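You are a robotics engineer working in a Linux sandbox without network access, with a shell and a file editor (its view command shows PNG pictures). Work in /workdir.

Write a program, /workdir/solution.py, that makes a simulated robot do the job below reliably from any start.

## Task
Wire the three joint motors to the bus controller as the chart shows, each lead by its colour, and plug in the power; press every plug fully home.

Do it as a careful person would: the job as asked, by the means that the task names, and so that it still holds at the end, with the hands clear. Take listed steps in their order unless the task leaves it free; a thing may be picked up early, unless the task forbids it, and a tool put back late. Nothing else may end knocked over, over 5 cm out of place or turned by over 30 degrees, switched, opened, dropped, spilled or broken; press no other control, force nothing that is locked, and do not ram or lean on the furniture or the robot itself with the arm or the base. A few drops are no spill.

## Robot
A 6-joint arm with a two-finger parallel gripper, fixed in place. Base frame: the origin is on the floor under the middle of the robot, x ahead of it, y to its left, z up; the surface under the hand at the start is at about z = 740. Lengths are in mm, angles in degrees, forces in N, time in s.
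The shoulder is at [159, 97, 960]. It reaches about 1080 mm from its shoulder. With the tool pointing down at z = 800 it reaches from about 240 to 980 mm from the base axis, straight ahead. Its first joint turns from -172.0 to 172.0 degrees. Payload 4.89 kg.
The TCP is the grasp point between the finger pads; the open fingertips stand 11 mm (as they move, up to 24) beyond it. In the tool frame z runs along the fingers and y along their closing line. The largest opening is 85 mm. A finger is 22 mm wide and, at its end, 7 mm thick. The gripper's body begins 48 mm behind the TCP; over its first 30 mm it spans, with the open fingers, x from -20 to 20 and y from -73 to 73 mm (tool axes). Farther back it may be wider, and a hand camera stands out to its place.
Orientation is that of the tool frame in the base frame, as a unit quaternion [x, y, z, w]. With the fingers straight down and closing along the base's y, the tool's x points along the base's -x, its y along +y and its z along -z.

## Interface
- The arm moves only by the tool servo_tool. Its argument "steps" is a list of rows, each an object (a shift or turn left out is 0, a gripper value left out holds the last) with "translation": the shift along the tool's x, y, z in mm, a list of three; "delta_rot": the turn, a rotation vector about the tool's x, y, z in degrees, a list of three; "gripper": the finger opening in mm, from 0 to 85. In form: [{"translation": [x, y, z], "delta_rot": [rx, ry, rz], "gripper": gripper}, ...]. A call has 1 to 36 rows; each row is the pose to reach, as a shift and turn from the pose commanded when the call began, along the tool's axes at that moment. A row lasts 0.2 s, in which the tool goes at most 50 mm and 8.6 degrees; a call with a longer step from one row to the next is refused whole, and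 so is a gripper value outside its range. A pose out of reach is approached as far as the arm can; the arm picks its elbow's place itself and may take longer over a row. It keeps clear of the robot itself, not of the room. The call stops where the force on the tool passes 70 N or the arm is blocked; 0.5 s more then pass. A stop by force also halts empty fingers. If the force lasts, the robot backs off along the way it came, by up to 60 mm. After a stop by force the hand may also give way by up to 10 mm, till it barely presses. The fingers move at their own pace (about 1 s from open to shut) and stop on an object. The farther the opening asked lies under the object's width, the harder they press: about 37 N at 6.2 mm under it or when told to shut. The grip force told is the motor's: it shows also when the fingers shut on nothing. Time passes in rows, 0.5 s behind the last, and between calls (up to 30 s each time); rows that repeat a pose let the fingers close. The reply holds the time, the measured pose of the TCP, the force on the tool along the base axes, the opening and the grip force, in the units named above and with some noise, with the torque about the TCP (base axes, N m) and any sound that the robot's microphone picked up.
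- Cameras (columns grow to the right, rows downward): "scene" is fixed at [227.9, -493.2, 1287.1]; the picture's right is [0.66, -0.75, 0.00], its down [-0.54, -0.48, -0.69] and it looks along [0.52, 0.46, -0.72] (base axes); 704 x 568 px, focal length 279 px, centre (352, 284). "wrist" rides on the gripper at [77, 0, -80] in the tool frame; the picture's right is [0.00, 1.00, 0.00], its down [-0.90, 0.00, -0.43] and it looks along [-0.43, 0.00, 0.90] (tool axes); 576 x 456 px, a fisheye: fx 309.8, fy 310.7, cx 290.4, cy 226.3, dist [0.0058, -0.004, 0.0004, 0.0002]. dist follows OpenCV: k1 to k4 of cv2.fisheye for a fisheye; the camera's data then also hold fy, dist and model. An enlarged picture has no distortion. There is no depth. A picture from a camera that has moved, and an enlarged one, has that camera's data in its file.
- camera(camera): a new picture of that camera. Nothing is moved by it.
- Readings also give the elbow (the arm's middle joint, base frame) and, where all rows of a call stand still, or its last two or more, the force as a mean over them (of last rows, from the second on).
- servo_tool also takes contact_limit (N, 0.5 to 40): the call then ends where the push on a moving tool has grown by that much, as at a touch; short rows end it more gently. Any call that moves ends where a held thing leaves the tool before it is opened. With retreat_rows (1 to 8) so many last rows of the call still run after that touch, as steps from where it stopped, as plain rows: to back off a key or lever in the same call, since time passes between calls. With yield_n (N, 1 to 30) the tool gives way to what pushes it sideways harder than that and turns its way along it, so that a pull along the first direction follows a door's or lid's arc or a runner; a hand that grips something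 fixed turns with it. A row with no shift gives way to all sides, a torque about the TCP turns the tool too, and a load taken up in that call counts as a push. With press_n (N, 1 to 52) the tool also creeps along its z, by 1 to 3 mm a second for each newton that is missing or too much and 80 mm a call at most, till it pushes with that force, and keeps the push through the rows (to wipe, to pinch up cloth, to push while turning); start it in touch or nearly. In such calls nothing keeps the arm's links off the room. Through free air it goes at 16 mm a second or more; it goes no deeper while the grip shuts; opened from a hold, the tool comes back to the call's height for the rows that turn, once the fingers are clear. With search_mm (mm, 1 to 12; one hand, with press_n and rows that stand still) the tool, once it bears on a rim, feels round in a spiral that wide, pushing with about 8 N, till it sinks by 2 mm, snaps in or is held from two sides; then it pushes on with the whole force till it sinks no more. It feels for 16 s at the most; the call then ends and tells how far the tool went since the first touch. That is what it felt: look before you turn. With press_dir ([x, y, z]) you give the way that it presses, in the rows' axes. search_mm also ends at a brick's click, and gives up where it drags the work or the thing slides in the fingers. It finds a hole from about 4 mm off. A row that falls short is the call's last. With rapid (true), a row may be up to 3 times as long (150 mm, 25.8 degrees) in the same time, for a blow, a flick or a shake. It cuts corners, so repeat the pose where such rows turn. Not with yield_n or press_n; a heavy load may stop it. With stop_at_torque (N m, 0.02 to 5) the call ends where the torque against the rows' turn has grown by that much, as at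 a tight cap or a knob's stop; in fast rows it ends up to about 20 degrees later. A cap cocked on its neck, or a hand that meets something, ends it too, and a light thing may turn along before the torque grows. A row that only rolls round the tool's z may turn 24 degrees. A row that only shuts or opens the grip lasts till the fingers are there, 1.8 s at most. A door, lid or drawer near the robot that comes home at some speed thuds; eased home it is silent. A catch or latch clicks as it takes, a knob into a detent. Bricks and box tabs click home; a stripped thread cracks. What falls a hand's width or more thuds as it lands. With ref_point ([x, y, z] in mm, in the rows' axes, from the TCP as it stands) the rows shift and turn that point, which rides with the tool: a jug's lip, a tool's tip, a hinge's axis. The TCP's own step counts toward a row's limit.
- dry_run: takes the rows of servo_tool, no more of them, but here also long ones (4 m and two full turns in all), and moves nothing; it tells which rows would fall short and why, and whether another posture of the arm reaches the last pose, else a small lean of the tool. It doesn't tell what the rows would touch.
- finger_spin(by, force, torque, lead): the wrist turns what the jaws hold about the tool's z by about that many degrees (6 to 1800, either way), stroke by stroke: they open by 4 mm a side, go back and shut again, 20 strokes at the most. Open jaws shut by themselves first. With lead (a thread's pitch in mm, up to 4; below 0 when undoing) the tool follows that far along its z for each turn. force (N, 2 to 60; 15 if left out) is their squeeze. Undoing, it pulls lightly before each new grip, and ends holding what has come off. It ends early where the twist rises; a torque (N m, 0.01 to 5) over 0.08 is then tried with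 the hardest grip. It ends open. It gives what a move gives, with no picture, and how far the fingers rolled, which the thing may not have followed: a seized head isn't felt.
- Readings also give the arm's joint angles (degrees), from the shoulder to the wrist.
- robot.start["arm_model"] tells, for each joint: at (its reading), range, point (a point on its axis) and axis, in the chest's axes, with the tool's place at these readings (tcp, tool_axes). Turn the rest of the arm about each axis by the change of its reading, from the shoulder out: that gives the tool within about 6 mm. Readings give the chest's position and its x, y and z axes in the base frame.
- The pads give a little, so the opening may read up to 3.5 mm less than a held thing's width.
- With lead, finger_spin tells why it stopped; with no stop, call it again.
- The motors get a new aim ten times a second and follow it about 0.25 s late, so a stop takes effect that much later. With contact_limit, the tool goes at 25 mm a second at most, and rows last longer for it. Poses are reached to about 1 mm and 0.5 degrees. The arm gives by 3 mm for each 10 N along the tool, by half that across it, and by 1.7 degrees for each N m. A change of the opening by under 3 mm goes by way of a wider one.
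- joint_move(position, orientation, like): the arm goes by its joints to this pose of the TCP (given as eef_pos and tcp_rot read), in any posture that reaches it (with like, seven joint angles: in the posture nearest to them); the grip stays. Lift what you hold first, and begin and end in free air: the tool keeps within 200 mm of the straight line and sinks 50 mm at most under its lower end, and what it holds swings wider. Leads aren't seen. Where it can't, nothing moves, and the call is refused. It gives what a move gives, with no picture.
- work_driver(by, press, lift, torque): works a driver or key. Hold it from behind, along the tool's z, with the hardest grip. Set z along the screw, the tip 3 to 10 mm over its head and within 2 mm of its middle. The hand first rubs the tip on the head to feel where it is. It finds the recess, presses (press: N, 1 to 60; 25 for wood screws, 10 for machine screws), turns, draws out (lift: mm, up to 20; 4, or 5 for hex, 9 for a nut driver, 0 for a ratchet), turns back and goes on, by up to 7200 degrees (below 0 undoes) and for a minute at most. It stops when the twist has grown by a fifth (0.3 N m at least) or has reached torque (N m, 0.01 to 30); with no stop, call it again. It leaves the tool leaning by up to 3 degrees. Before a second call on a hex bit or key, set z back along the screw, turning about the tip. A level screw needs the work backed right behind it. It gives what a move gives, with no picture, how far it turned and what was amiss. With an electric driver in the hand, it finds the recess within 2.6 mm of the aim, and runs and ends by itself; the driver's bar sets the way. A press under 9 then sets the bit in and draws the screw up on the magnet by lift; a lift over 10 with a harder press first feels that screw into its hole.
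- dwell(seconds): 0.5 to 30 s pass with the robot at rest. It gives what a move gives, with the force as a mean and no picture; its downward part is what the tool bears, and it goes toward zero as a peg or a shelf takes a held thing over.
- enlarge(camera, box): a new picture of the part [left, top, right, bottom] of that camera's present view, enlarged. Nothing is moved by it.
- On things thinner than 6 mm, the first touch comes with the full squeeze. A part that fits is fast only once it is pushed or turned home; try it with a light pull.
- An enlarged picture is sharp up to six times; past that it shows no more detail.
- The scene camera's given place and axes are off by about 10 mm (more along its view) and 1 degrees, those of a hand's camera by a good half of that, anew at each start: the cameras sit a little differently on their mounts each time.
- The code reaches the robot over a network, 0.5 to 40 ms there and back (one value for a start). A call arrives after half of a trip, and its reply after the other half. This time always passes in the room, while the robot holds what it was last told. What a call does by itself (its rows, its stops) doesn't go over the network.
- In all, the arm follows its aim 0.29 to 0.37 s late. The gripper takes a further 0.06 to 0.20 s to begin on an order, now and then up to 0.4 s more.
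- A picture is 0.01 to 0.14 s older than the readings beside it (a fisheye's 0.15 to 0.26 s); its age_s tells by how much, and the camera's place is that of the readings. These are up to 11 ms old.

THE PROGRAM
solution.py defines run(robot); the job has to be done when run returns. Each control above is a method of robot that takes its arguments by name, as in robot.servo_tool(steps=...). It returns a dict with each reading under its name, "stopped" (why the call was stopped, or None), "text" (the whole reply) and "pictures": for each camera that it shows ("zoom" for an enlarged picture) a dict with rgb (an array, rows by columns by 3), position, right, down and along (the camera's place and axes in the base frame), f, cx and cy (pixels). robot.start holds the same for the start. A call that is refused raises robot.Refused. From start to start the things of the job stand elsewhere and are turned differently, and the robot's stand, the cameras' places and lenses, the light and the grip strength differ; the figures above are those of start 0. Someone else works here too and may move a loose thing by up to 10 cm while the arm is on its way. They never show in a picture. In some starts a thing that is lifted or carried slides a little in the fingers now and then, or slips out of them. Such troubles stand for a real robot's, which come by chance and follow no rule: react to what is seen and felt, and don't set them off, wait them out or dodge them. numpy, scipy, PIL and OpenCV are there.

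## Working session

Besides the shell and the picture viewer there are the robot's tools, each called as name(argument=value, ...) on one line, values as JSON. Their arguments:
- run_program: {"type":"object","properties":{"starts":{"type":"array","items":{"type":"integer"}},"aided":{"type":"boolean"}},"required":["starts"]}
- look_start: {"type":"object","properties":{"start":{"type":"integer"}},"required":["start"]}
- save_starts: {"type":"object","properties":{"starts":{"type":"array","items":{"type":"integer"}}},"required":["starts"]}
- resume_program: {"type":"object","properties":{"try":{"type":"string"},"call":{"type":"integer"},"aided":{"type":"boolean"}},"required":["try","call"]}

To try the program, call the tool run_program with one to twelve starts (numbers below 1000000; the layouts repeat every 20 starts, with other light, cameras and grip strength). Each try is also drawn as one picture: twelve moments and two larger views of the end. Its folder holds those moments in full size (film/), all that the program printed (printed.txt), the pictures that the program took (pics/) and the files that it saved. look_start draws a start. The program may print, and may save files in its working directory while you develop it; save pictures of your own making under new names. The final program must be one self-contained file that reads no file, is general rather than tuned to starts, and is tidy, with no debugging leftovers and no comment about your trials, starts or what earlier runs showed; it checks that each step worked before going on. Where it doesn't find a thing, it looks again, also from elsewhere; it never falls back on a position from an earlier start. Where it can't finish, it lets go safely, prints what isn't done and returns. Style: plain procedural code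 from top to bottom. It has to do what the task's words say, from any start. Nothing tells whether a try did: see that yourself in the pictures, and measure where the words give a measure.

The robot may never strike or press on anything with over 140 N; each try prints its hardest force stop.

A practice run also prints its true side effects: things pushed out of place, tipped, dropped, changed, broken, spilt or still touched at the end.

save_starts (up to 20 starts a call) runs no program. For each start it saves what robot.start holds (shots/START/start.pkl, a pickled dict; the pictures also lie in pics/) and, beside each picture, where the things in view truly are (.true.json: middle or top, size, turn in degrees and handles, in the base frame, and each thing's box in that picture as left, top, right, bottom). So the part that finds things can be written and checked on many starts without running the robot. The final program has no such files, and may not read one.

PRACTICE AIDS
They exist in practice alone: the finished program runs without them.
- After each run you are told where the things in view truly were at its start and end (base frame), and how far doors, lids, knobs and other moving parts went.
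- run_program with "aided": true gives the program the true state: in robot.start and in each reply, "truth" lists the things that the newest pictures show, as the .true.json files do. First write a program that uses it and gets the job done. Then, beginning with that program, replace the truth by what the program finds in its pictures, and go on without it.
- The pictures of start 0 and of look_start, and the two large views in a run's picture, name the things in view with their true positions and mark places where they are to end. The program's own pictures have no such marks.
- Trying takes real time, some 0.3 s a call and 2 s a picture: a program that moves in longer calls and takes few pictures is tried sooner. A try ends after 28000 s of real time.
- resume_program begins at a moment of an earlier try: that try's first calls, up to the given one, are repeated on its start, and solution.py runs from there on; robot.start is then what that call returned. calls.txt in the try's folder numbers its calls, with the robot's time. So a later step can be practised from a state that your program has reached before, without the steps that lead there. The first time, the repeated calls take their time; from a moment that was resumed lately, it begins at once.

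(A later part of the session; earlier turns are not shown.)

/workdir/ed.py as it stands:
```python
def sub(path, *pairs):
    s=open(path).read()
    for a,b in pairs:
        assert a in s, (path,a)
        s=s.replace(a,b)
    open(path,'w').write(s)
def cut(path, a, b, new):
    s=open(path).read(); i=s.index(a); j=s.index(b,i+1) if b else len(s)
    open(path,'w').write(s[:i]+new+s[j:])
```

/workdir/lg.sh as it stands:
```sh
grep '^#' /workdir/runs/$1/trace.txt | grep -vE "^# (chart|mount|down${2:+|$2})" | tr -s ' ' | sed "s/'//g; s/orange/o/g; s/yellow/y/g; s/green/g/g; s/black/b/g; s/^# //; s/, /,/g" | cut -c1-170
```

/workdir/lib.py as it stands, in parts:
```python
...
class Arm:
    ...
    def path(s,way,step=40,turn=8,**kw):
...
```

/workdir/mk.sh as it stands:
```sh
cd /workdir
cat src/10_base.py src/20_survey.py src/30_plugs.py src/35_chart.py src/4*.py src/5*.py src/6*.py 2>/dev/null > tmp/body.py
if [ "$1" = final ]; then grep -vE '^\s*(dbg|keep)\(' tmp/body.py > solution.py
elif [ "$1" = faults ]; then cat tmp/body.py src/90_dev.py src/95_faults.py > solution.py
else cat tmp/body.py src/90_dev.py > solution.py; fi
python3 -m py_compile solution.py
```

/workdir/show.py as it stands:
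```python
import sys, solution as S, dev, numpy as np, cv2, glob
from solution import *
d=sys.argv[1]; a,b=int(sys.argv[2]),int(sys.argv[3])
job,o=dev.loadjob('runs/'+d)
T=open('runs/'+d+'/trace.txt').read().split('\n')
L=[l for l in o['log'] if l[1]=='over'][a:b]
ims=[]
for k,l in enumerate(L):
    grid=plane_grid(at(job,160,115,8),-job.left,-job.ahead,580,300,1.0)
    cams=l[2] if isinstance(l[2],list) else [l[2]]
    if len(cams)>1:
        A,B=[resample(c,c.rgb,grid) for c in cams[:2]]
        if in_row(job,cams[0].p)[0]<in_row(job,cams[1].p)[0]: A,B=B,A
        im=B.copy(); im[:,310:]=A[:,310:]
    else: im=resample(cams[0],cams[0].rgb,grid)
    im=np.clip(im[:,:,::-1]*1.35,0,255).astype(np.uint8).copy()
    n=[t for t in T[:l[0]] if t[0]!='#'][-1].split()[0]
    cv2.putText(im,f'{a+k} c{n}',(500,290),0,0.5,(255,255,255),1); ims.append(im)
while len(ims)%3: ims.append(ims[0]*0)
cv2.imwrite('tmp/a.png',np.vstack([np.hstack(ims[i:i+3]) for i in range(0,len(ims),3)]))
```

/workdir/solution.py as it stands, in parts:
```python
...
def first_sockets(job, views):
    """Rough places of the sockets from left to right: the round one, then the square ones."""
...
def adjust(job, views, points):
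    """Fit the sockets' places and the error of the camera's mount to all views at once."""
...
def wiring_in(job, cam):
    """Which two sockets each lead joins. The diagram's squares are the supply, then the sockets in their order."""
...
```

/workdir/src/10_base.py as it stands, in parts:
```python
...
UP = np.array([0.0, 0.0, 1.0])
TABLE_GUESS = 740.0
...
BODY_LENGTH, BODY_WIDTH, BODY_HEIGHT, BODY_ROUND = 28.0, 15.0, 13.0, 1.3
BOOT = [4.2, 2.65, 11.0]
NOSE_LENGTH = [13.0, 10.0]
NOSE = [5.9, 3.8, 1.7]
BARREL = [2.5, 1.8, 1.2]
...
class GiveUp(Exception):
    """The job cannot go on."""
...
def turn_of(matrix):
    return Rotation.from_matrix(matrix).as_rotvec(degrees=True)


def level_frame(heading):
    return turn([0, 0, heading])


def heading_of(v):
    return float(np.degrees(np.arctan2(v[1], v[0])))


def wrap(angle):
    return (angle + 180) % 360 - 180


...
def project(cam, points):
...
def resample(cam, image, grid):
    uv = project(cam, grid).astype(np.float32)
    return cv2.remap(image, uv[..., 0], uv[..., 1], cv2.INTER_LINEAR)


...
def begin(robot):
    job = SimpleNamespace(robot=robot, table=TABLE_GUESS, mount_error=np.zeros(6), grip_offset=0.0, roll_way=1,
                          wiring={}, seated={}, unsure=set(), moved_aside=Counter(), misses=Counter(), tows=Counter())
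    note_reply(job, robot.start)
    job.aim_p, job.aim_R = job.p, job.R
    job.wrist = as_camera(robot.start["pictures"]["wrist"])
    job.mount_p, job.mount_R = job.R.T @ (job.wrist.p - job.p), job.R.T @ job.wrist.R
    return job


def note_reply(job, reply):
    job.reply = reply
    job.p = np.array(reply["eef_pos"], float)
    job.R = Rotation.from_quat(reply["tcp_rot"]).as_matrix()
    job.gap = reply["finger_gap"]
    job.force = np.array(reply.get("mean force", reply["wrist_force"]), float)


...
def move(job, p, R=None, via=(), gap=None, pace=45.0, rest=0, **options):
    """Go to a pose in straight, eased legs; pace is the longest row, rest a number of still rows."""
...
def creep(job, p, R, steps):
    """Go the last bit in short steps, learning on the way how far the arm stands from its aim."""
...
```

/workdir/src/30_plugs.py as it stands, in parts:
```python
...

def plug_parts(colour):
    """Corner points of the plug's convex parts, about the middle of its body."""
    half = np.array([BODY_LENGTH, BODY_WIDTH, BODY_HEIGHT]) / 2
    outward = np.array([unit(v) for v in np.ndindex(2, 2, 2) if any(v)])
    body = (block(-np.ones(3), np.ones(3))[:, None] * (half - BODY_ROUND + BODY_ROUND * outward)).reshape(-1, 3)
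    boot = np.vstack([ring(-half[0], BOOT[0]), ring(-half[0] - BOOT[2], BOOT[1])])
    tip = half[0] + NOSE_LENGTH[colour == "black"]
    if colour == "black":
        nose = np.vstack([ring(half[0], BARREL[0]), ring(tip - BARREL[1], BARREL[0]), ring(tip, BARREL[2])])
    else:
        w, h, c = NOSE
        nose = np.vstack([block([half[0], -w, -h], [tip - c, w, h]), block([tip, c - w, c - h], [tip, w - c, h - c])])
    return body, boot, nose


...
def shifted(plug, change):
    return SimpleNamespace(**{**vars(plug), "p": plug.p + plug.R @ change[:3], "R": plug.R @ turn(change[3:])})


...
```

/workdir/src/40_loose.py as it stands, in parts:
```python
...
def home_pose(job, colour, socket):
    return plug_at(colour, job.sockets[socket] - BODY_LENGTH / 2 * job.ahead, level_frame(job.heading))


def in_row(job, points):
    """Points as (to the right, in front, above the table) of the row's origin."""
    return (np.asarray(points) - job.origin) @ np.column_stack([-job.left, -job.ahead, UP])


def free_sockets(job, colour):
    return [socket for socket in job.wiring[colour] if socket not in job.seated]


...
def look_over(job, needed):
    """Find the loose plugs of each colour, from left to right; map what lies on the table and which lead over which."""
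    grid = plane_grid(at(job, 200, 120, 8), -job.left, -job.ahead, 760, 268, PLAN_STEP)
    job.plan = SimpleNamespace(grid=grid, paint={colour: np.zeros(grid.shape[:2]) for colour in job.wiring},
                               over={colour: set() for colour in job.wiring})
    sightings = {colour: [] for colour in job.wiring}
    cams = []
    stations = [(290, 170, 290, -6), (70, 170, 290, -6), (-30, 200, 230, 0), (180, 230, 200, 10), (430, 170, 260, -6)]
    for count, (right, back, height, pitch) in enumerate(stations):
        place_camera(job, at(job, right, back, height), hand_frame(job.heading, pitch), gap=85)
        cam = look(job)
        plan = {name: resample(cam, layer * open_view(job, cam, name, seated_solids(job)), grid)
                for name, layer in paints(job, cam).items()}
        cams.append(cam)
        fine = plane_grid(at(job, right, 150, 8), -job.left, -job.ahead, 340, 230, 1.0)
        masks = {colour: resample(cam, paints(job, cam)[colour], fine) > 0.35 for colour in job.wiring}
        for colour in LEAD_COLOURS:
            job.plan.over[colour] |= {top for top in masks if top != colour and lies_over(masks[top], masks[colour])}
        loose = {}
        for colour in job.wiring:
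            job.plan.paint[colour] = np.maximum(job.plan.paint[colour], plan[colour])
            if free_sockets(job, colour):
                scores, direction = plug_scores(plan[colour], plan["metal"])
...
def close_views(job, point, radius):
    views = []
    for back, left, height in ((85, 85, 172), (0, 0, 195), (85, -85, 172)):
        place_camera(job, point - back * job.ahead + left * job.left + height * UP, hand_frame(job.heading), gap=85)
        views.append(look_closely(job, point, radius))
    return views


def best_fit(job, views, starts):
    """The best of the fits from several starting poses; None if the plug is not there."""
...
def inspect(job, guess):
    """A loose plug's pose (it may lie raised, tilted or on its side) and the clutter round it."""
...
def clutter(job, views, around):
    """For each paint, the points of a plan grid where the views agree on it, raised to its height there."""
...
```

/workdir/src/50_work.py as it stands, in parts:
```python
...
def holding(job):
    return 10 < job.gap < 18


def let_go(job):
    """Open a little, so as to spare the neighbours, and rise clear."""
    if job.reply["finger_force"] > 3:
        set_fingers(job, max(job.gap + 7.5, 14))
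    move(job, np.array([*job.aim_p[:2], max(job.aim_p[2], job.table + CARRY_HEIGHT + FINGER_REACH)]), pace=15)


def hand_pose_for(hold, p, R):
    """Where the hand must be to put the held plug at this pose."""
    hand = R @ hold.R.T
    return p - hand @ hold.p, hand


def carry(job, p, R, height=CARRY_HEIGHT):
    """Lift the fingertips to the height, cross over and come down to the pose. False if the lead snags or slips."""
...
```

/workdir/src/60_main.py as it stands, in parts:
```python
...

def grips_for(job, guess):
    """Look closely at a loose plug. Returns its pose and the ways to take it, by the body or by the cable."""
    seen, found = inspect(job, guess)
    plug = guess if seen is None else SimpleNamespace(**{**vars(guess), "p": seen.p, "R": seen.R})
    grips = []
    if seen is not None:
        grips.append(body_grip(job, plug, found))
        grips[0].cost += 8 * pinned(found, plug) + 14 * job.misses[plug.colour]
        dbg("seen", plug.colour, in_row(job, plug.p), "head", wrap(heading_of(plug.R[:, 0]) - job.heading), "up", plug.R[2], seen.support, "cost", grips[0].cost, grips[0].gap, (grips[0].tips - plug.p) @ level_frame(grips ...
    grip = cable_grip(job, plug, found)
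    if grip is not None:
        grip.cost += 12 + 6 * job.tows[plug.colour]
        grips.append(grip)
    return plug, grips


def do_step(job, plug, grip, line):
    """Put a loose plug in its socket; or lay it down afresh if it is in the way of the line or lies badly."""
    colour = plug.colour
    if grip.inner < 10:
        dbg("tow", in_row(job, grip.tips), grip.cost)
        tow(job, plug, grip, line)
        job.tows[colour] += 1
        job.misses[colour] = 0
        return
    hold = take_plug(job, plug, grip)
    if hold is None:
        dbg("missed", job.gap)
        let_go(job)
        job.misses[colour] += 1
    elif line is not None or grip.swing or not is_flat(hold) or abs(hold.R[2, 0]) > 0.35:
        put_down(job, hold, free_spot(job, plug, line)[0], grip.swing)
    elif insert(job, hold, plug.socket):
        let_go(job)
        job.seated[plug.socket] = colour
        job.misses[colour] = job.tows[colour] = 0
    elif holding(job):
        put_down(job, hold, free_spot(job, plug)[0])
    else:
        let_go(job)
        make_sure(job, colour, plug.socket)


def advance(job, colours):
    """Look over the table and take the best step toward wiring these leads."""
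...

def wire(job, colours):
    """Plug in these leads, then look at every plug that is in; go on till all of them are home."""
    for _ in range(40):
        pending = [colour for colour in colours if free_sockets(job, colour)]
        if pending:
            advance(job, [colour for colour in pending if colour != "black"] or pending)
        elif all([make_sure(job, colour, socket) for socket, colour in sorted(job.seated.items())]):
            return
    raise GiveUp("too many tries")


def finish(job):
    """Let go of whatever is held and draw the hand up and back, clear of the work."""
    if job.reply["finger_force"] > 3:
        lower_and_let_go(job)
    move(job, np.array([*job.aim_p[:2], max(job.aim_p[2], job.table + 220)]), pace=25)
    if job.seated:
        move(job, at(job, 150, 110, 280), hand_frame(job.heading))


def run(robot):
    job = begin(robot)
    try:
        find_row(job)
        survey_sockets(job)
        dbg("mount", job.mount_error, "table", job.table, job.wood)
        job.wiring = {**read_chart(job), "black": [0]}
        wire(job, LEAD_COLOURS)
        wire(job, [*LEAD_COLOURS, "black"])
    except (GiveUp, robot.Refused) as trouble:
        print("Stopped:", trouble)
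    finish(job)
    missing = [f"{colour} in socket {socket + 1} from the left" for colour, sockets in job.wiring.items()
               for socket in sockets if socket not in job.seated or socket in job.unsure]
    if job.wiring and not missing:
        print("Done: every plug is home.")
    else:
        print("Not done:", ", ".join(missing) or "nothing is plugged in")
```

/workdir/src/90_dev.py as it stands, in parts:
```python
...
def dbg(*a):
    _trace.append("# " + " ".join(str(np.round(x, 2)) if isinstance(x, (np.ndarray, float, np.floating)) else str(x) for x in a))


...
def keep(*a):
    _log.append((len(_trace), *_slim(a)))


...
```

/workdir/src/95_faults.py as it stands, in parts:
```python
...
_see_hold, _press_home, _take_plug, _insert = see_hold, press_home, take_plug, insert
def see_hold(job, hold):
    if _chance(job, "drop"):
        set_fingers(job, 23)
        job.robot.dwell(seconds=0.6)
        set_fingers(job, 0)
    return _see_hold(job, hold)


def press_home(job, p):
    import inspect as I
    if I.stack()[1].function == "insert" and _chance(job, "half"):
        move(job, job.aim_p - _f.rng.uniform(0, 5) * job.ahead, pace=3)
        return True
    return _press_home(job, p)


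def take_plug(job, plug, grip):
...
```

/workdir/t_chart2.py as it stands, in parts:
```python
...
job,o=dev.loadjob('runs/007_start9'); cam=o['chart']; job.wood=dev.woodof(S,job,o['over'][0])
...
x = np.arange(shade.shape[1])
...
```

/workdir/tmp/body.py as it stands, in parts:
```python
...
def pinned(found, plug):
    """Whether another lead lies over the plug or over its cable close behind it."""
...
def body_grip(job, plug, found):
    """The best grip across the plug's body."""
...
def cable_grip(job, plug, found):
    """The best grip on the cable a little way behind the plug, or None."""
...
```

```bash
cd /workdir && cat > tmp/e.py <<'E'
from ed import *
cut('src/50_work.py','def press_home',None,'''def press_home(job, p, socket):
    """Push on till the plug bottoms, then ease off. True if it snapped in or the hand got to p."""
    snapped, push = "snap" in job.reply["text"], 0
    for _ in range(24):
        if not move(job, job.aim_p + (1.5 if push < 9 else 1.0) * job.ahead, pace=2, rest=2) or not holding(job):
            return False
        snapped |= "snap" in job.reply["text"]
        push, beyond = -job.force @ job.ahead, (job.p - p) @ job.ahead
        if push > (15 if snapped or beyond < -7 else 19) or beyond > 6:
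            break
    dbg("pressed", snapped, (job.p - p) @ level_frame(job.heading))
    move(job, job.aim_p + job.ahead * ((job.p - job.aim_p) @ job.ahead), pace=3)
    if snapped:
        job.pressed.add(socket)
    return snapped or beyond > -0.5


def insert(job, hold, socket):
    """Carry the held plug to its socket and press it home. Returns whether that worked."""
    home = home_pose(job, hold.colour, socket)
    nose = nose_length(hold.colour)
    if not carry(job, *hand_pose_for(hold, home.p - (nose + 14) * job.ahead, home.R)):
        return False
    for aside, up in ((0, 0), (0, 1.8), (0, -1.8), (1.5, 0), (-1.5, 0)):
        hold = see_hold(job, hold) if holding(job) else None
        if hold is None:
            return False
        p, R = hand_pose_for(hold, home.p + aside * job.left + up * UP, home.R)
        if not creep(job, p - (nose + 3) * job.ahead, R, 4):
            return False
        move(job, p - 2 * job.ahead, R, pace=1.8, contact_limit=9)
        dbg("pushed", (job.p - p) @ home.R, job.force @ home.R)
        if holding(job) and (p - job.p) @ job.ahead < nose - 1 and press_home(job, p, socket):
            return True
        move(job, p - (nose + 14) * job.ahead, R, pace=5)
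    return False


def in_socket(job, plug, socket):
    """Whether the plug's nose is in the socket at all."""
    off = plug.p + (BODY_LENGTH / 2 + nose_length(plug.colour)) * plug.R[:, 0] - job.sockets[socket]
    return off @ job.ahead > -1 and np.linalg.norm(np.cross(off, job.ahead)) < 5


def is_home(job, plug, socket):
    short = (home_pose(job, plug.colour, socket).p - plug.p) @ job.ahead
    return short < 0.6 and np.linalg.norm(np.cross(plug.R[:, 0], job.ahead)) < 0.045


def check_socket(job, colour, socket):
    """Look at the plug in a socket. Returns its pose, or None, and the views."""
    home = home_pose(job, colour, socket)
    starts = [shifted(home, np.array([-out, 0, -droop / 3, 0, -droop, 0])) for out, droop in ((0, 0), (6, 0), (6, 15))]
    views = close_views(job, home.p - 10 * job.ahead, 55)
    plug = best_fit(job, views, starts)
    keep("socket", views, home, plug)
    dbg("socket", socket, *(() if plug is None else ((plug.p - home.p) @ home.R, turn_of(home.R.T @ plug.R), plug.support)))
    return plug if plug is not None and in_socket(job, plug, socket) else None, views


def make_sure(job, colour, socket):
    """Look whether the socket holds its plug; press that again unless it snapped in and is seen to be fully home."""
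    job.seated.pop(socket, None)
    job.confirmed.discard(socket)
    home = home_pose(job, colour, socket)
    for presses_left in (3, 2, 1, 0):
        plug, views = check_socket(job, colour, socket)
        if plug is None:
            job.pressed.discard(socket)
            return
        if is_home(job, plug, socket) and (socket in job.pressed or not presses_left):
            job.confirmed.add(socket)
        if socket in job.confirmed or not presses_left:
            break
        hold = take_plug(job, plug, body_grip(job, plug, clutter(job, views, home.p)))
        if hold is not None:
            p, R = hand_pose_for(hold, home.p, home.R)
            move(job, p + job.ahead * ((job.p - p) @ job.ahead), R, pace=2)
            if press_home(job, p, socket):
                job.pressed.add(socket)
        let_go(job)
    job.seated[socket] = colour
''')
sub('src/10_base.py',("NOSE_LENGTH = [13.0, 10.0]\n","NOSE_LENGTH, BARREL_LENGTH = 13.0, 10.0\n"))
sub('src/30_plugs.py',('NOSE_LENGTH[colour == "black"]','nose_length(colour)'),("def plug_parts",'''def nose_length(colour):
    return BARREL_LENGTH if colour == "black" else NOSE_LENGTH


def plug_parts'''))
cut('src/10_base.py','    job = SimpleNamespace(robot','    note_reply(job, robot.start)','''    job = SimpleNamespace(
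        robot=robot, table=TABLE_GUESS, mount_error=np.zeros(6), grip_offset=0.0, roll_way=1, wiring={},
        seated={}, pressed=set(), confirmed=set(), moved_aside=Counter(), unseen=Counter(), misses=Counter(), tows=Counter())
''')
cut('src/60_main.py','def grips_for','def do_step','''def grips_for(job, guess):
    """Look closely at a loose plug. Returns its pose and the ways to take it, by the body or by the cable."""
    seen, found = inspect(job, guess)
    colour, plug, grips = guess.colour, guess, []
    job.unseen[colour] = job.unseen[colour] + 1 if seen is None else 0
    if seen is not None:
        plug = SimpleNamespace(**{**vars(guess), "p": seen.p, "R": seen.R})
        for socket in job.wiring[colour]:
            if in_socket(job, plug, socket):
                job.seated[socket] = colour
                return plug, []
        grips.append(body_grip(job, plug, found))
        grips[0].cost += 8 * pinned(found, plug) + 14 * job.misses[colour]
        dbg("seen", plug.colour, in_row(job, plug.p), "head", wrap(heading_of(plug.R[:, 0]) - job.heading), "up", plug.R[2], seen.support, "cost", grips[0].cost, grips[0].gap, (grips[0].tips - plug.p) @ level_frame(grips[0].heading))
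    grip = cable_grip(job, plug, found)
    if grip is not None and job.unseen[colour] != 1:
        grip.cost += 12 + 6 * job.tows[colour]
        grips.append(grip)
    return plug, grips


''')
cut('src/60_main.py','def wire','def finish','''def wire(job, colours):
    """Plug in these leads, the power last, then look at every plug; go on till all of them are in."""
    for _ in range(40):
        pending = [colour for colour in colours if free_sockets(job, colour)]
        if pending:
            advance(job, [colour for colour in pending if colour != "black"] or pending)
            continue
        for socket, colour in sorted(job.seated.items()):
            make_sure(job, colour, socket)
        if not any(free_sockets(job, colour) for colour in colours):
            return
    raise GiveUp("too many tries")


''')
sub('src/60_main.py',("if socket not in job.seated or socket in job.unsure]","if socket not in job.confirmed]"))
sub('src/95_faults.py',("def press_home(job, p):","def press_home(job, p, socket):"),("_press_home(job, p)","_press_home(job, p, socket)"))
sub('src/40_loose.py',("    cams = []\n","    dbg(\"look\", cams := [])\n"),("        cams.append(cam)\n","        dbg(\"look\", cams.append(cam))\n"))
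sub('lg.sh',("(chart|mount|down","(look|chart|mount|down"))
E
PYTHONPATH=. python3 tmp/e.py; sh mk.sh; python3 - <<'E'
import json,glob,numpy as np
for s in range(20):
    for f in glob.glob(f'shots/{s}/pics/*scene*.true.json')+glob.glob(f'shots/{s}/*scene*.true.json'):
        t=json.load(open(f)); t=t if isinstance(t,list) else t.get('things',t)
        if s==0: print([ (x.get('name'),list(x)) for x in t][-3:]); print([x for x in t if 'chart' in x.get('name','')])
E
```

```text
[('green plug', ['name', 'centre', 'size', 'yaw', 'tilt', 'foot_top_z', 'box']), ('power lead', ['name', 'centre', 'corners', 'top_z', 'box']), ('black plug', ['name', 'centre', 'size', 'yaw', 'tilt', 'foot_top_z', 'box'])]
[]
```

```bash
cd /workdir && cat > tmp/m.py <<'E'
import sys; sys.path.insert(0,'.')
import resource, tracemalloc
rss=lambda: resource.getrusage(resource.RUSAGE_SELF).ru_maxrss//1024
import solution as S, numpy as np, cv2, pickle, dev
from solution import *
print('import',rss())
o=pickle.load(open('runs/016_start2/out.pkl','rb')); job=SimpleNamespace(**o['job'])
def get(k,i=0):
    l=[l for l in o['log'] if l[1]==k][i]; dev.unz(l,set()); return l
def t(name,f):
    tracemalloc.start(); r=f(); print(name,'peak MB',tracemalloc.get_traced_memory()[1]>>20,'rss',rss()); tracemalloc.stop(); return r
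v=get('survey')[2]
p=t('first',lambda:first_sockets(job,v[:4]))
t('adjust',lambda:adjust(job,v,p))
l=get('inspect'); t('fit',lambda:best_fit(job,l[2],[l[3]])); f=t('clutter',lambda:clutter(job,l[2],l[3].p))
t('body',lambda:body_grip(job,l[4],f)); t('cable',lambda:cable_grip(job,l[4],f)); t('pinned',lambda:pinned(f,l[4]))
t('chart',lambda:wiring_in(job,v[0]))
E
python3 tmp/m.py
```

```text
import 90
first peak MB 21 rss 144
adjust peak MB 7 rss 144
fit peak MB 34 rss 169
clutter peak MB 31 rss 188
body peak MB 0 rss 188
cable peak MB 4 rss 188
pinned peak MB 2 rss 188
chart peak MB 119 rss 280
```

```bash
cd /workdir && cat > tmp/e.py <<'E'
from ed import *
sub('src/10_base.py',("    uv = project(cam, grid).astype(np.float32)\n    return cv2.remap(image, uv[..., 0], uv[..., 1], cv2.INTER_LINEAR)",
"    uv = np.vstack([project(cam, band).astype(np.float32) for band in np.array_split(grid, 8)])\n    return cv2.remap(image, uv, None, cv2.INTER_LINEAR)"))
E
PYTHONPATH=. python3 tmp/e.py; sh mk.sh; python3 tmp/m.py | tail -2
```

```text
pinned peak MB 2 rss 189
chart peak MB 110 rss 276
```

run_program(starts=[140,141,143,144,145,149,150,154,156,158], aided=false)

```text
start 140: the program ran to its end; ended at 763 s after 505 calls; force stops 0; side effects: none; picture: runs/017_start140/film.png
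truly, at the start (base frame, mm): orange lead middle [475.0, -196.0, 743.0]; orange plug middle [568.0, -228.0, 746.0], turned -136.0 degrees; orange plug middle [505.0, -290.0, 746.0], turned -136.0 degrees; yellow lead middle [361.0, -256.0, 744.0]; yellow plug middle [443.0, -309.0, 746.0], turned -149.0 degrees; yellow plug middle [368.0, -355.0, 747.0], turned -150.0 degrees; green lead middle [379.0, -317.0, 743.0]; green plug middle [438.0, -396.0, 746.0], turned -170.0 degrees; green plug middle [351.0, -412.0, 746.0], turned -170.0 degrees; power lead middle [627.0, -146.0, 749.0]; black plug middle [638.0, -203.0, 746.0], turned -137.0 degrees
truly, at the end (base frame, mm): orange lead middle [489.0, -317.0, 770.0]; orange plug middle [605.0, -310.0, 782.0], turned -135.0 degrees; orange plug middle [481.0, -435.0, 782.0], turned -135.0 degrees; yellow lead middle [446.0, -352.0, 769.0]; yellow plug middle [552.0, -364.0, 782.0], turned -135.0 degrees; yellow plug middle [456.0, -460.0, 782.0], turned -135.0 degrees; green lead middle [416.0, -389.0, 772.0]; green plug middle [526.0, -389.0, 782.0], turned -135.0 degrees; green plug middle [410.0, -505.0, 782.0], turned -135.0 degrees; power lead middle [607.0, -197.0, 761.0]; black plug middle [634.0, -279.0, 782.0], turned -135.0 degrees; wiring chart middle [728.0, -631.0, 873.0], turned -148.0 degrees
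Done: every plug is home.

start 141: the program ran to its end; ended at 536 s after 350 calls; force stops 0; side effects: none; picture: runs/017_start141/film.png
truly, at the start (base frame, mm): orange lead middle [399.0, -334.0, 743.0]; orange plug middle [499.0, -336.0, 746.0], turned -118.0 degrees; orange plug middle [454.0, -417.0, 746.0], turned -118.0 degrees; yellow lead middle [386.0, -323.0, 744.0]; yellow plug middle [470.0, -381.0, 746.0], turned -149.0 degrees; yellow plug middle [395.0, -413.0, 746.0], turned -142.0 degrees; green lead middle [213.0, -527.0, 743.0]; green plug middle [311.0, -533.0, 746.0], turned -120.0 degrees; green plug middle [267.0, -610.0, 746.0], turned -120.0 degrees; power lead middle [538.0, -229.0, 749.0]; black plug middle [529.0, -297.0, 746.0], turned -137.0 degrees
truly, at the end (base frame, mm): orange lead middle [418.0, -388.0, 770.0]; orange plug middle [535.0, -381.0, 782.0], turned -135.0 degrees; orange plug middle [410.0, -505.0, 782.0], turned -135.0 degrees; yellow lead middle [374.0, -423.0, 769.0]; yellow plug middle [481.0, -434.0, 782.0], turned -135.0 degrees; yellow plug middle [385.0, -531.0, 782.0], turned -135.0 degrees; green lead middle [340.0, -461.0, 773.0]; green plug middle [455.0, -460.0, 783.0], turned -134.0 degrees; green plug middle [340.0, -576.0, 782.0], turned -135.0 degrees; power lead middle [539.0, -265.0, 761.0]; black plug middle [563.0, -350.0, 782.0], turned -135.0 degrees; wiring chart middle [577.0, -707.0, 873.0], turned -154.0 degrees
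Done: every plug is home.

start 143: the program ran to its end; ended at 624 s after 398 calls; force stops 0; side effects: none; picture: runs/017_start143/film.png
truly, at the start (base frame, mm): orange lead middle [604.0, -347.0, 743.0]; orange plug middle [697.0, -377.0, 746.0], turned -135.0 degrees; orange plug middle [635.0, -440.0, 746.0], turned -135.0 degrees; yellow lead middle [444.0, -365.0, 742.0]; yellow plug middle [518.0, -429.0, 746.0], turned -157.0 degrees; yellow plug middle [437.0, -463.0, 746.0], turned -157.0 degrees; green lead middle [271.0, -528.0, 742.0]; green plug middle [369.0, -540.0, 746.0], turned -123.0 degrees; green plug middle [320.0, -613.0, 746.0], turned -123.0 degrees; power lead middle [657.0, -335.0, 753.0]; black plug middle [657.0, -416.0, 746.0], turned -141.0 degrees
truly, at the end (base frame, mm): orange lead middle [524.0, -493.0, 777.0]; orange plug middle [641.0, -486.0, 782.0], turned -135.0 degrees; orange plug middle [517.0, -611.0, 782.0], turned -135.0 degrees; yellow lead middle [484.0, -529.0, 778.0]; yellow plug middle [587.0, -540.0, 782.0], turned -135.0 degrees; yellow plug middle [491.0, -637.0, 782.0], turned -135.0 degrees; green lead middle [447.0, -567.0, 772.0]; green plug middle [562.0, -566.0, 782.0], turned -135.0 degrees; green plug middle [446.0, -682.0, 782.0], turned -135.0 degrees; power lead middle [650.0, -364.0, 762.0]; black plug middle [670.0, -456.0, 781.0], turned -135.0 degrees; wiring chart middle [722.0, -789.0, 873.0], turned -129.0 degrees
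Done: every plug is home.

start 144: the program ran to its end; ended at 717 s after 464 calls; force stops 0; side effects: none; picture: runs/017_start144/film.png
truly, at the start (base frame, mm): orange lead middle [447.0, -352.0, 743.0]; orange plug middle [537.0, -376.0, 746.0], turned -126.0 degrees; orange plug middle [485.0, -447.0, 746.0], turned -126.0 degrees; yellow lead middle [348.0, -349.0, 743.0]; yellow plug middle [425.0, -409.0, 746.0], turned -154.0 degrees; yellow plug middle [347.0, -447.0, 747.0], turned -155.0 degrees; green lead middle [317.0, -457.0, 743.0]; green plug middle [399.0, -511.0, 746.0], turned -149.0 degrees; green plug middle [324.0, -556.0, 746.0], turned -149.0 degrees; power lead middle [567.0, -287.0, 749.0]; black plug middle [575.0, -363.0, 746.0], turned -128.0 degrees
truly, at the end (base frame, mm): orange lead middle [457.0, -420.0, 771.0]; orange plug middle [570.0, -416.0, 782.0], turned -135.0 degrees; orange plug middle [446.0, -540.0, 782.0], turned -135.0 degrees; yellow lead middle [406.0, -462.0, 771.0]; yellow plug middle [517.0, -470.0, 782.0], turned -135.0 degrees; yellow plug middle [420.0, -566.0, 782.0], turned -135.0 degrees; green lead middle [377.0, -497.0, 768.0]; green plug middle [491.0, -495.0, 782.0], turned -135.0 degrees; green plug middle [375.0, -611.0, 782.0], turned -135.0 degrees; power lead middle [574.0, -301.0, 760.0]; black plug middle [599.0, -385.0, 782.0], turned -135.0 degrees; wiring chart middle [704.0, -698.0, 873.0], turned -116.0 degrees
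Done: every plug is home.

start 145: the program ran to its end; ended at 751 s after 468 calls; force stops 0; side effects: none; picture: runs/017_start145/film.png
truly, at the start (base frame, mm): orange lead middle [440.0, -272.0, 743.0]; orange plug middle [536.0, -293.0, 746.0], turned -129.0 degrees; orange plug middle [481.0, -361.0, 746.0], turned -129.0 degrees; yellow lead middle [404.0, -207.0, 744.0]; yellow plug middle [461.0, -288.0, 747.0], turned -171.0 degrees; yellow plug middle [373.0, -300.0, 746.0], turned -171.0 degrees; green lead middle [305.0, -428.0, 743.0]; green plug middle [398.0, -395.0, 746.0], turned -97.0 degrees; green plug middle [388.0, -482.0, 746.0], turned -97.0 degrees; power lead middle [577.0, -186.0, 749.0]; black plug middle [560.0, -251.0, 746.0], turned -142.0 degrees
truly, at the end (base frame, mm): orange lead middle [452.0, -356.0, 771.0]; orange plug middle [570.0, -345.0, 782.0], turned -135.0 degrees; orange plug middle [446.0, -470.0, 782.0], turned -135.0 degrees; yellow lead middle [408.0, -391.0, 766.0]; yellow plug middle [517.0, -399.0, 782.0], turned -135.0 degrees; yellow plug middle [421.0, -495.0, 782.0], turned -135.0 degrees; green lead middle [374.0, -430.0, 766.0]; green plug middle [491.0, -424.0, 782.0], turned -135.0 degrees; green plug middle [375.0, -540.0, 782.0], turned -135.0 degrees; power lead middle [574.0, -229.0, 761.0]; black plug middle [599.0, -314.0, 782.0], turned -135.0 degrees; wiring chart middle [665.0, -677.0, 873.0], turned -143.0 degrees
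Done: every plug is home.

start 149: the program ran to its end; ended at 1062 s after 686 calls; force stops 1, the hardest at 79 N; side effects: none; picture: runs/017_start149/film.png
truly, at the start (base frame, mm): orange lead middle [458.0, -378.0, 744.0]; orange plug middle [545.0, -416.0, 746.0], turned -142.0 degrees; orange plug middle [481.0, -476.0, 746.0], turned -142.0 degrees; yellow lead middle [426.0, -396.0, 743.0]; yellow plug middle [505.0, -451.0, 746.0], turned -150.0 degrees; yellow plug middle [430.0, -495.0, 746.0], turned -153.0 degrees; green lead middle [310.0, -561.0, 743.0]; green plug middle [408.0, -563.0, 746.0], turned -118.0 degrees; green plug middle [367.0, -641.0, 746.0], turned -118.0 degrees; power lead middle [576.0, -333.0, 749.0]; black plug middle [576.0, -396.0, 746.0], turned -133.0 degrees
truly, at the end (base frame, mm): orange lead middle [452.0, -495.0, 774.0]; orange plug middle [571.0, -487.0, 782.0], turned -135.0 degrees; orange plug middle [446.0, -611.0, 782.0], turned -135.0 degrees; yellow lead middle [409.0, -530.0, 771.0]; yellow plug middle [517.0, -541.0, 782.0], turned -135.0 degrees; yellow plug middle [420.0, -637.0, 782.0], turned -135.0 degrees; green lead middle [394.0, -583.0, 790.0]; green plug middle [491.0, -566.0, 782.0], turned -135.0 degrees; green plug middle [375.0, -682.0, 782.0], turned -135.0 degrees; power lead middle [574.0, -372.0, 761.0]; black plug middle [599.0, -456.0, 782.0], turned -135.0 degrees
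Done: every plug is home.

start 150: the program ran to its end; ended at 967 s after 624 calls; force stops 0; side effects: none; picture: runs/017_start150/film.png
truly, at the start (base frame, mm): orange lead middle [589.0, -277.0, 743.0]; orange plug middle [684.0, -300.0, 746.0], turned -130.0 degrees; orange plug middle [627.0, -368.0, 746.0], turned -130.0 degrees; yellow lead middle [517.0, -262.0, 744.0]; yellow plug middle [614.0, -284.0, 747.0], turned -128.0 degrees; yellow plug middle [557.0, -352.0, 746.0], turned -129.0 degrees; green lead middle [416.0, -356.0, 743.0]; green plug middle [503.0, -402.0, 746.0], turned -145.0 degrees; green plug middle [431.0, -454.0, 746.0], turned -145.0 degrees; power lead middle [721.0, -190.0, 749.0]; black plug middle [720.0, -254.0, 746.0], turned -139.0 degrees
truly, at the end (base frame, mm): orange lead middle [622.0, -357.0, 808.0]; orange plug middle [712.0, -345.0, 782.0], turned -135.0 degrees; orange plug middle [587.0, -470.0, 782.0], turned -135.0 degrees; yellow lead middle [562.0, -389.0, 788.0]; yellow plug middle [658.0, -399.0, 782.0], turned 45.0 degrees; yellow plug middle [562.0, -495.0, 782.0], turned -135.0 degrees; green lead middle [518.0, -426.0, 769.0]; green plug middle [633.0, -424.0, 782.0], turned -135.0 degrees; green plug middle [517.0, -540.0, 782.0], turned -135.0 degrees; power lead middle [714.0, -232.0, 761.0]; black plug middle [740.0, -314.0, 782.0], turned -135.0 degrees; wiring chart middle [828.0, -660.0, 873.0], turned -152.0 degrees
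Done: every plug is home.

start 154: the program ran to its end; ended at 586 s after 402 calls; force stops 0; side effects: none; picture: runs/017_start154/film.png
truly, at the start (base frame, mm): orange lead middle [468.0, -251.0, 743.0]; orange plug middle [564.0, -273.0, 746.0], turned -130.0 degrees; orange plug middle [508.0, -341.0, 746.0], turned -130.0 degrees; yellow lead middle [331.0, -248.0, 742.0]; yellow plug middle [412.0, -304.0, 746.0], turned -151.0 degrees; yellow plug middle [335.0, -347.0, 746.0], turned -151.0 degrees; green lead middle [265.0, -484.0, 743.0]; green plug middle [337.0, -552.0, 746.0], turned -159.0 degrees; green plug middle [255.0, -583.0, 746.0], turned -159.0 degrees; power lead middle [539.0, -225.0, 752.0]; black plug middle [523.0, -296.0, 746.0], turned -133.0 degrees
truly, at the end (base frame, mm): orange lead middle [418.0, -388.0, 772.0]; orange plug middle [535.0, -381.0, 782.0], turned -135.0 degrees; orange plug middle [410.0, -505.0, 782.0], turned -135.0 degrees; yellow lead middle [374.0, -424.0, 769.0]; yellow plug middle [481.0, -435.0, 782.0], turned -135.0 degrees; yellow plug middle [385.0, -531.0, 782.0], turned -135.0 degrees; green lead middle [341.0, -462.0, 769.0]; green plug middle [456.0, -460.0, 782.0], turned -135.0 degrees; green plug middle [340.0, -576.0, 782.0], turned -135.0 degrees; power lead middle [544.0, -258.0, 763.0]; black plug middle [563.0, -350.0, 782.0], turned -135.0 degrees; wiring chart middle [665.0, -679.0, 873.0], turned -147.0 degrees
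Done: every plug is home.

start 156: the program ran to its end; ended at 722 s after 464 calls; force stops 0; side effects: none; picture: runs/017_start156/film.png
truly, at the start (base frame, mm): orange lead middle [469.0, -413.0, 744.0]; orange plug middle [565.0, -393.0, 746.0], turned -105.0 degrees; orange plug middle [543.0, -478.0, 746.0], turned -105.0 degrees; yellow lead middle [423.0, -461.0, 743.0]; yellow plug middle [508.0, -506.0, 747.0], turned -147.0 degrees; yellow plug middle [436.0, -561.0, 746.0], turned -146.0 degrees; green lead middle [318.0, -630.0, 743.0]; green plug middle [415.0, -645.0, 746.0], turned -125.0 degrees; green plug middle [364.0, -717.0, 746.0], turned -125.0 degrees; power lead middle [648.0, -338.0, 749.0]; black plug middle [648.0, -409.0, 746.0], turned -143.0 degrees
truly, at the end (base frame, mm): orange lead middle [524.0, -494.0, 772.0]; orange plug middle [641.0, -487.0, 782.0], turned -135.0 degrees; orange plug middle [517.0, -611.0, 782.0], turned -135.0 degrees; yellow lead middle [481.0, -532.0, 765.0]; yellow plug middle [587.0, -540.0, 782.0], turned -135.0 degrees; yellow plug middle [491.0, -637.0, 782.0], turned -135.0 degrees; green lead middle [448.0, -568.0, 768.0]; green plug middle [562.0, -566.0, 782.0], turned -134.0 degrees; green plug middle [446.0, -682.0, 782.0], turned -135.0 degrees; power lead middle [643.0, -374.0, 760.0]; black plug middle [670.0, -456.0, 782.0], turned -135.0 degrees; wiring chart middle [783.0, -779.0, 873.0], turned -144.0 degrees
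Done: every plug is home.

start 158: the program ran to its end; ended at 554 s after 373 calls; force stops 0; side effects: none; picture: runs/017_start158/film.png
truly, at the start (base frame, mm): orange lead middle [606.0, -374.0, 743.0]; orange plug middle [671.0, -447.0, 746.0], turned -165.0 degrees; orange plug middle [586.0, -470.0, 746.0], turned -165.0 degrees; yellow lead middle [476.0, -456.0, 743.0]; yellow plug middle [549.0, -523.0, 746.0], turned -159.0 degrees; yellow plug middle [466.0, -554.0, 746.0], turned -159.0 degrees; green lead middle [370.0, -672.0, 743.0]; green plug middle [468.0, -683.0, 746.0], turned -123.0 degrees; green plug middle [420.0, -757.0, 746.0], turned -123.0 degrees; power lead middle [718.0, -330.0, 749.0]; black plug middle [708.0, -396.0, 746.0], turned -141.0 degrees
truly, at the end (base frame, mm): orange lead middle [595.0, -494.0, 772.0]; orange plug middle [712.0, -486.0, 782.0], turned -135.0 degrees; orange plug middle [588.0, -611.0, 782.0], turned -135.0 degrees; yellow lead middle [551.0, -530.0, 768.0]; yellow plug middle [658.0, -540.0, 782.0], turned -135.0 degrees; yellow plug middle [562.0, -637.0, 782.0], turned -135.0 degrees; green lead middle [518.0, -567.0, 773.0]; green plug middle [633.0, -566.0, 782.0], turned -135.0 degrees; green plug middle [517.0, -682.0, 782.0], turned -135.0 degrees; power lead middle [715.0, -372.0, 761.0]; black plug middle [740.0, -456.0, 782.0], turned -135.0 degrees
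Done: every plug is home.
```

```bash
cd /workdir; for s in 150 149; do echo == $s; sh lg.sh 017_start$s 'over|under|steps|pushed|socket|hold|pressed' | cut -c1-100; done; grep -n "70 N\|blocked\|passed" runs/017_start149/trace.txt | cut -c1-420
```

```text
== 150
seen g [296.27 135.54 6.35] head -9.34 up [-0.01 -0.03 1. ] 0.89 cost 0.45 23 [-5. -0. -3.85]
do g 6 
seen y [135.51 118.39 6.33] head 5.74 up [-0.01 -0. 1. ] 0.98 cost 0.0 23 [-2. -0. -3.83]
do y 5 
seen g [194.99 99.71 6.09] head 36.64 up [-0. 0.01 1. ] 0.92 cost 8.0 23 [-2. -0. -3.59]
do g 3 
seen y [ 67.39 112.23 6.95] head 64.83 up [-0.05 0. 1. ] 0.98 cost 0.0 23 [-2. 0. -3.9]
do y 2 aside
put at [ 56. 106. 6.5] -0.0
seen o [99.26 56.65 6.6 ] head 4.1 up [ 0. -0.02 1. ] 0.76 cost 54.64 20 [ 1. 0. -1.]
do o 4 
tow [103.2 108.8 0.7] 28.65
seen o [101.47 56.58 6.48] head 1.94 up [-0. -0.04 1. ] 0.75 cost 60.6 20 [ 1. -0. -0.98]
do o 4 
tow [103.23 102.85 0.7 ] 35.24
seen o [101.89 56.01 6.65] head 2.47 up [-0. -0.04 1. ] 0.74 cost 58.73 20 [ 1. 0. -1.]
do o 4 
tow [103.85 101.77 0.7 ] 39.14
seen o [102.55 55.91 6.43] head 2.65 up [-0. 0.02 1. ] 0.73 cost 61.11 20 [ 1. 0. -0.93]
seen y [88.38 72.34 6.9 ] head 21.31 up [-0.03 -0. 1. ] 0.91 cost 50.6 23 [-10.99 1.5 -0.65]
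do o 4 
tow [105.09 106.27 0.7 ] 45.56
seen o [103.62 55.76 6.66] head 1.02 up [-0.02 -0.01 1. ] 0.73 cost 63.63 20 [ 1. -0. -1.02]
seen y [89.05 71.17 6.67] head 19.24 up [-0.02 -0.04 1. ] 0.91 cost 57.1 23 [-11. -1.5 -0.73]
do o 4 
tow [105.09 109.55 0.7 ] 49.69
tow to [194. 56. 6.5]
seen o [ 9.22 64.87 6.57] head 4.59 up [-0. -0. 1.] 0.91 cost 0.0 23 [-2. -0. -4.]
do o 1 
seen o [117.85 55.45 6.61] head -14.84 up [ 0. -0. 1.] 0.89 cost 27.31 23 [-11. 1.5 -4.04]
do o 4 aside
tow [105.7 98.38 0.7 ] 12.02
tow to [68. 84. 6.5]
seen o [94.9 66.77 6.44] head -17.94 up [-0. -0.01 1. ] 0.95 cost 0.0 23 [-2. 0. -3.94]
do o 4 
seen y [159.11 83.33 9.37] head 36.81 up [-0.23 -0.01 0.97] 0.79 cost 44.72 23 [ 0.97 1.5 -4.23]
do y 2 
tow [197.31 149.09 1.82] 14.07
tow to [100. 56. 6.5]
seen y [153.74 155.96 7.89] head 170.18 up [0. 0.19 0.98] 0.89 cost 30.14 23 [-1. 1.5 -1. ]
do y 2 
put at [120. 148. 6.5] -100.0
seen y [136.34 117.51 9.47] head 116.62 up [-0.23 -0.01 0.97] 0.76 cost 9.2 23 [ 0.97 -1.5 -4.23]
do y 2 
seen o [185.47 58.32 7.27] head -8.02 up [0.01 0.38 0.93] 0.67 cost 8.45 23 [ 1. 0. -3.99]
do o 4 
seen b [-49.11 70.19 6.26] head -4.08 up [ 0. -0.02 1. ] 0.64 cost 0.0 23 [-2. 0. -3.76]
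do b 0 
peak MB 380 cpu s 109
== 149
seen g [274.32 48.27 6.5 ] head 17.38 up [-0.01 0.04 1. ] 0.7 cost 0.0 23 [-2. 0. -3.99]
do g 6 
seen y [125.58 106.63 6.7 ] head -17.58 up [0. 0.02 1. ] 0.88 cost 0.0 23 [-2. -0. -4.]
do y 5 aside
put at [118. 110. 6.5] 0.0
seen g [190.31 73.45 6.22] head 20.37 up [-0.01 0.03 1. ] 0.67 cost 0.0 23 [-2. 0. -3.72]
do g 3 
seen o [76.2 83.66 6.38] head -5.79 up [0.01 0.05 1. ] 0.77 cost 10.2 23 [ 1. -1.5 -3.88]
do o 4 aside
put at [96. 70. 6.5] 0.0
seen y [116.72 109.75 6.33] head -1.24 up [-0. -0. 1.] 0.86 cost 1.62 23 [-2. -0. -0.83]
do y 5 
seen o [-8.61 79.63 6.7 ] head 10.89 up [-0. -0. 1.] 0.75 cost 0.75 23 [-2. -1.5 -3.99]
do o 1 
seen y [54.22 80.05 6.69] head 49.89 up [-0. -0.01 1. ] 0.98 cost 8.0 23 [-2. -0. -3.99]
do y 2 aside
put at [68. 58. 6.5] -0.0
seen o [120.9 31.95 6.79] head -4.05 up [-0. -0. 1.] 0.67 cost 218.35 23 [-11. 0. -0.96]
seen y [77.55 49.43 6.78] head 28.49 up [-0.01 -0.01 1. ] 0.96 cost 0.0 23 [-2. -0. -3.98]
do y 2 
seen o [123.59 26.5 8.91] head -2.42 up [-0.16 -0.03 0.99] 0.57 cost 522.79 20 [-10.86 0. 0.74]
do o 4 
tow [117. 111. 18.35] 27.87
seen o [123.29 27.12 8.47] head -4.17 up [-0.14 -0.03 0.99] 0.57 cost 568.47 20 [-10.88 -0. 0.59]
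do o 4 
tow [116.38 111.38 14.32] 37.32
seen o [123.65 27.07 8.58] head -4.22 up [-0.15 -0. 0.99] 0.61 cost 557.78 20 [-10.87 0. 0.68]
do o 4 
tow [116.27 111.13 14.97] 46.2
seen o [124.38 26.96 8.41] head -4.54 up [-0.16 0. 0.99] 0.57 cost 547.53 20 [-10.86 0. 0.78]
do o 4 
tow [116.46 112.23 15.21] 50.7
seen o [125.12 27.05 8.62] head -5.0 up [-0.16 0.01 0.99] 0.59 cost 525.66 20 [-10.86 -0. 0.75]
do o 4 
tow [116.5 113.5 15.4] 51.55
tow to [62. 88. 6.5]
seen o [131.3 101.14 9.81] head -39.28 up [-0.09 0.28 0.96] 0.87 cost 11.2 23 [ 1. -1.5 -4.09]
do o 4 
seen g [277.58 26.85 6.9 ] head -4.2 up [0.01 0.08 1. ] 0.66 cost 77.5 23 [-8. -1.5 -1.11]
do g 6 
tow [270.36 65.45 0.7 ] 12.39
tow to [278. 56. 6.5]
seen g [293.44 26.95 6.74] head -17.03 up [0.01 0.11 0.99] 0.54 cost 0.45 23 [-5. 0. -4.03]
do g 6 
seen b [-47.33 72.12 5.78] head 2.7 up [0.01 0.03 1. ] 0.41 cost 0.0 23 [-2. -0. -3.28]
do b 0 
peak MB 377 cpu s 138
568:409 685.0 close_views>place_camera>move>send n=12 {} aim[-58.5  35.  121.8] at[78.8 36.6 85. ] F[-2.4 -1.3 -1.5] gap 78.5 [-59, 37, 0, 90, 128, 93, -12] ['heard: pop', 'stopped in row 7: the force on the tool passed its limit at 79 N (the readings are from after the stop); the commanded pose is now the measured one']
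```

```bash
cd /workdir && python3 show.py 017_start150 0 18
```

```text
(no output)
```

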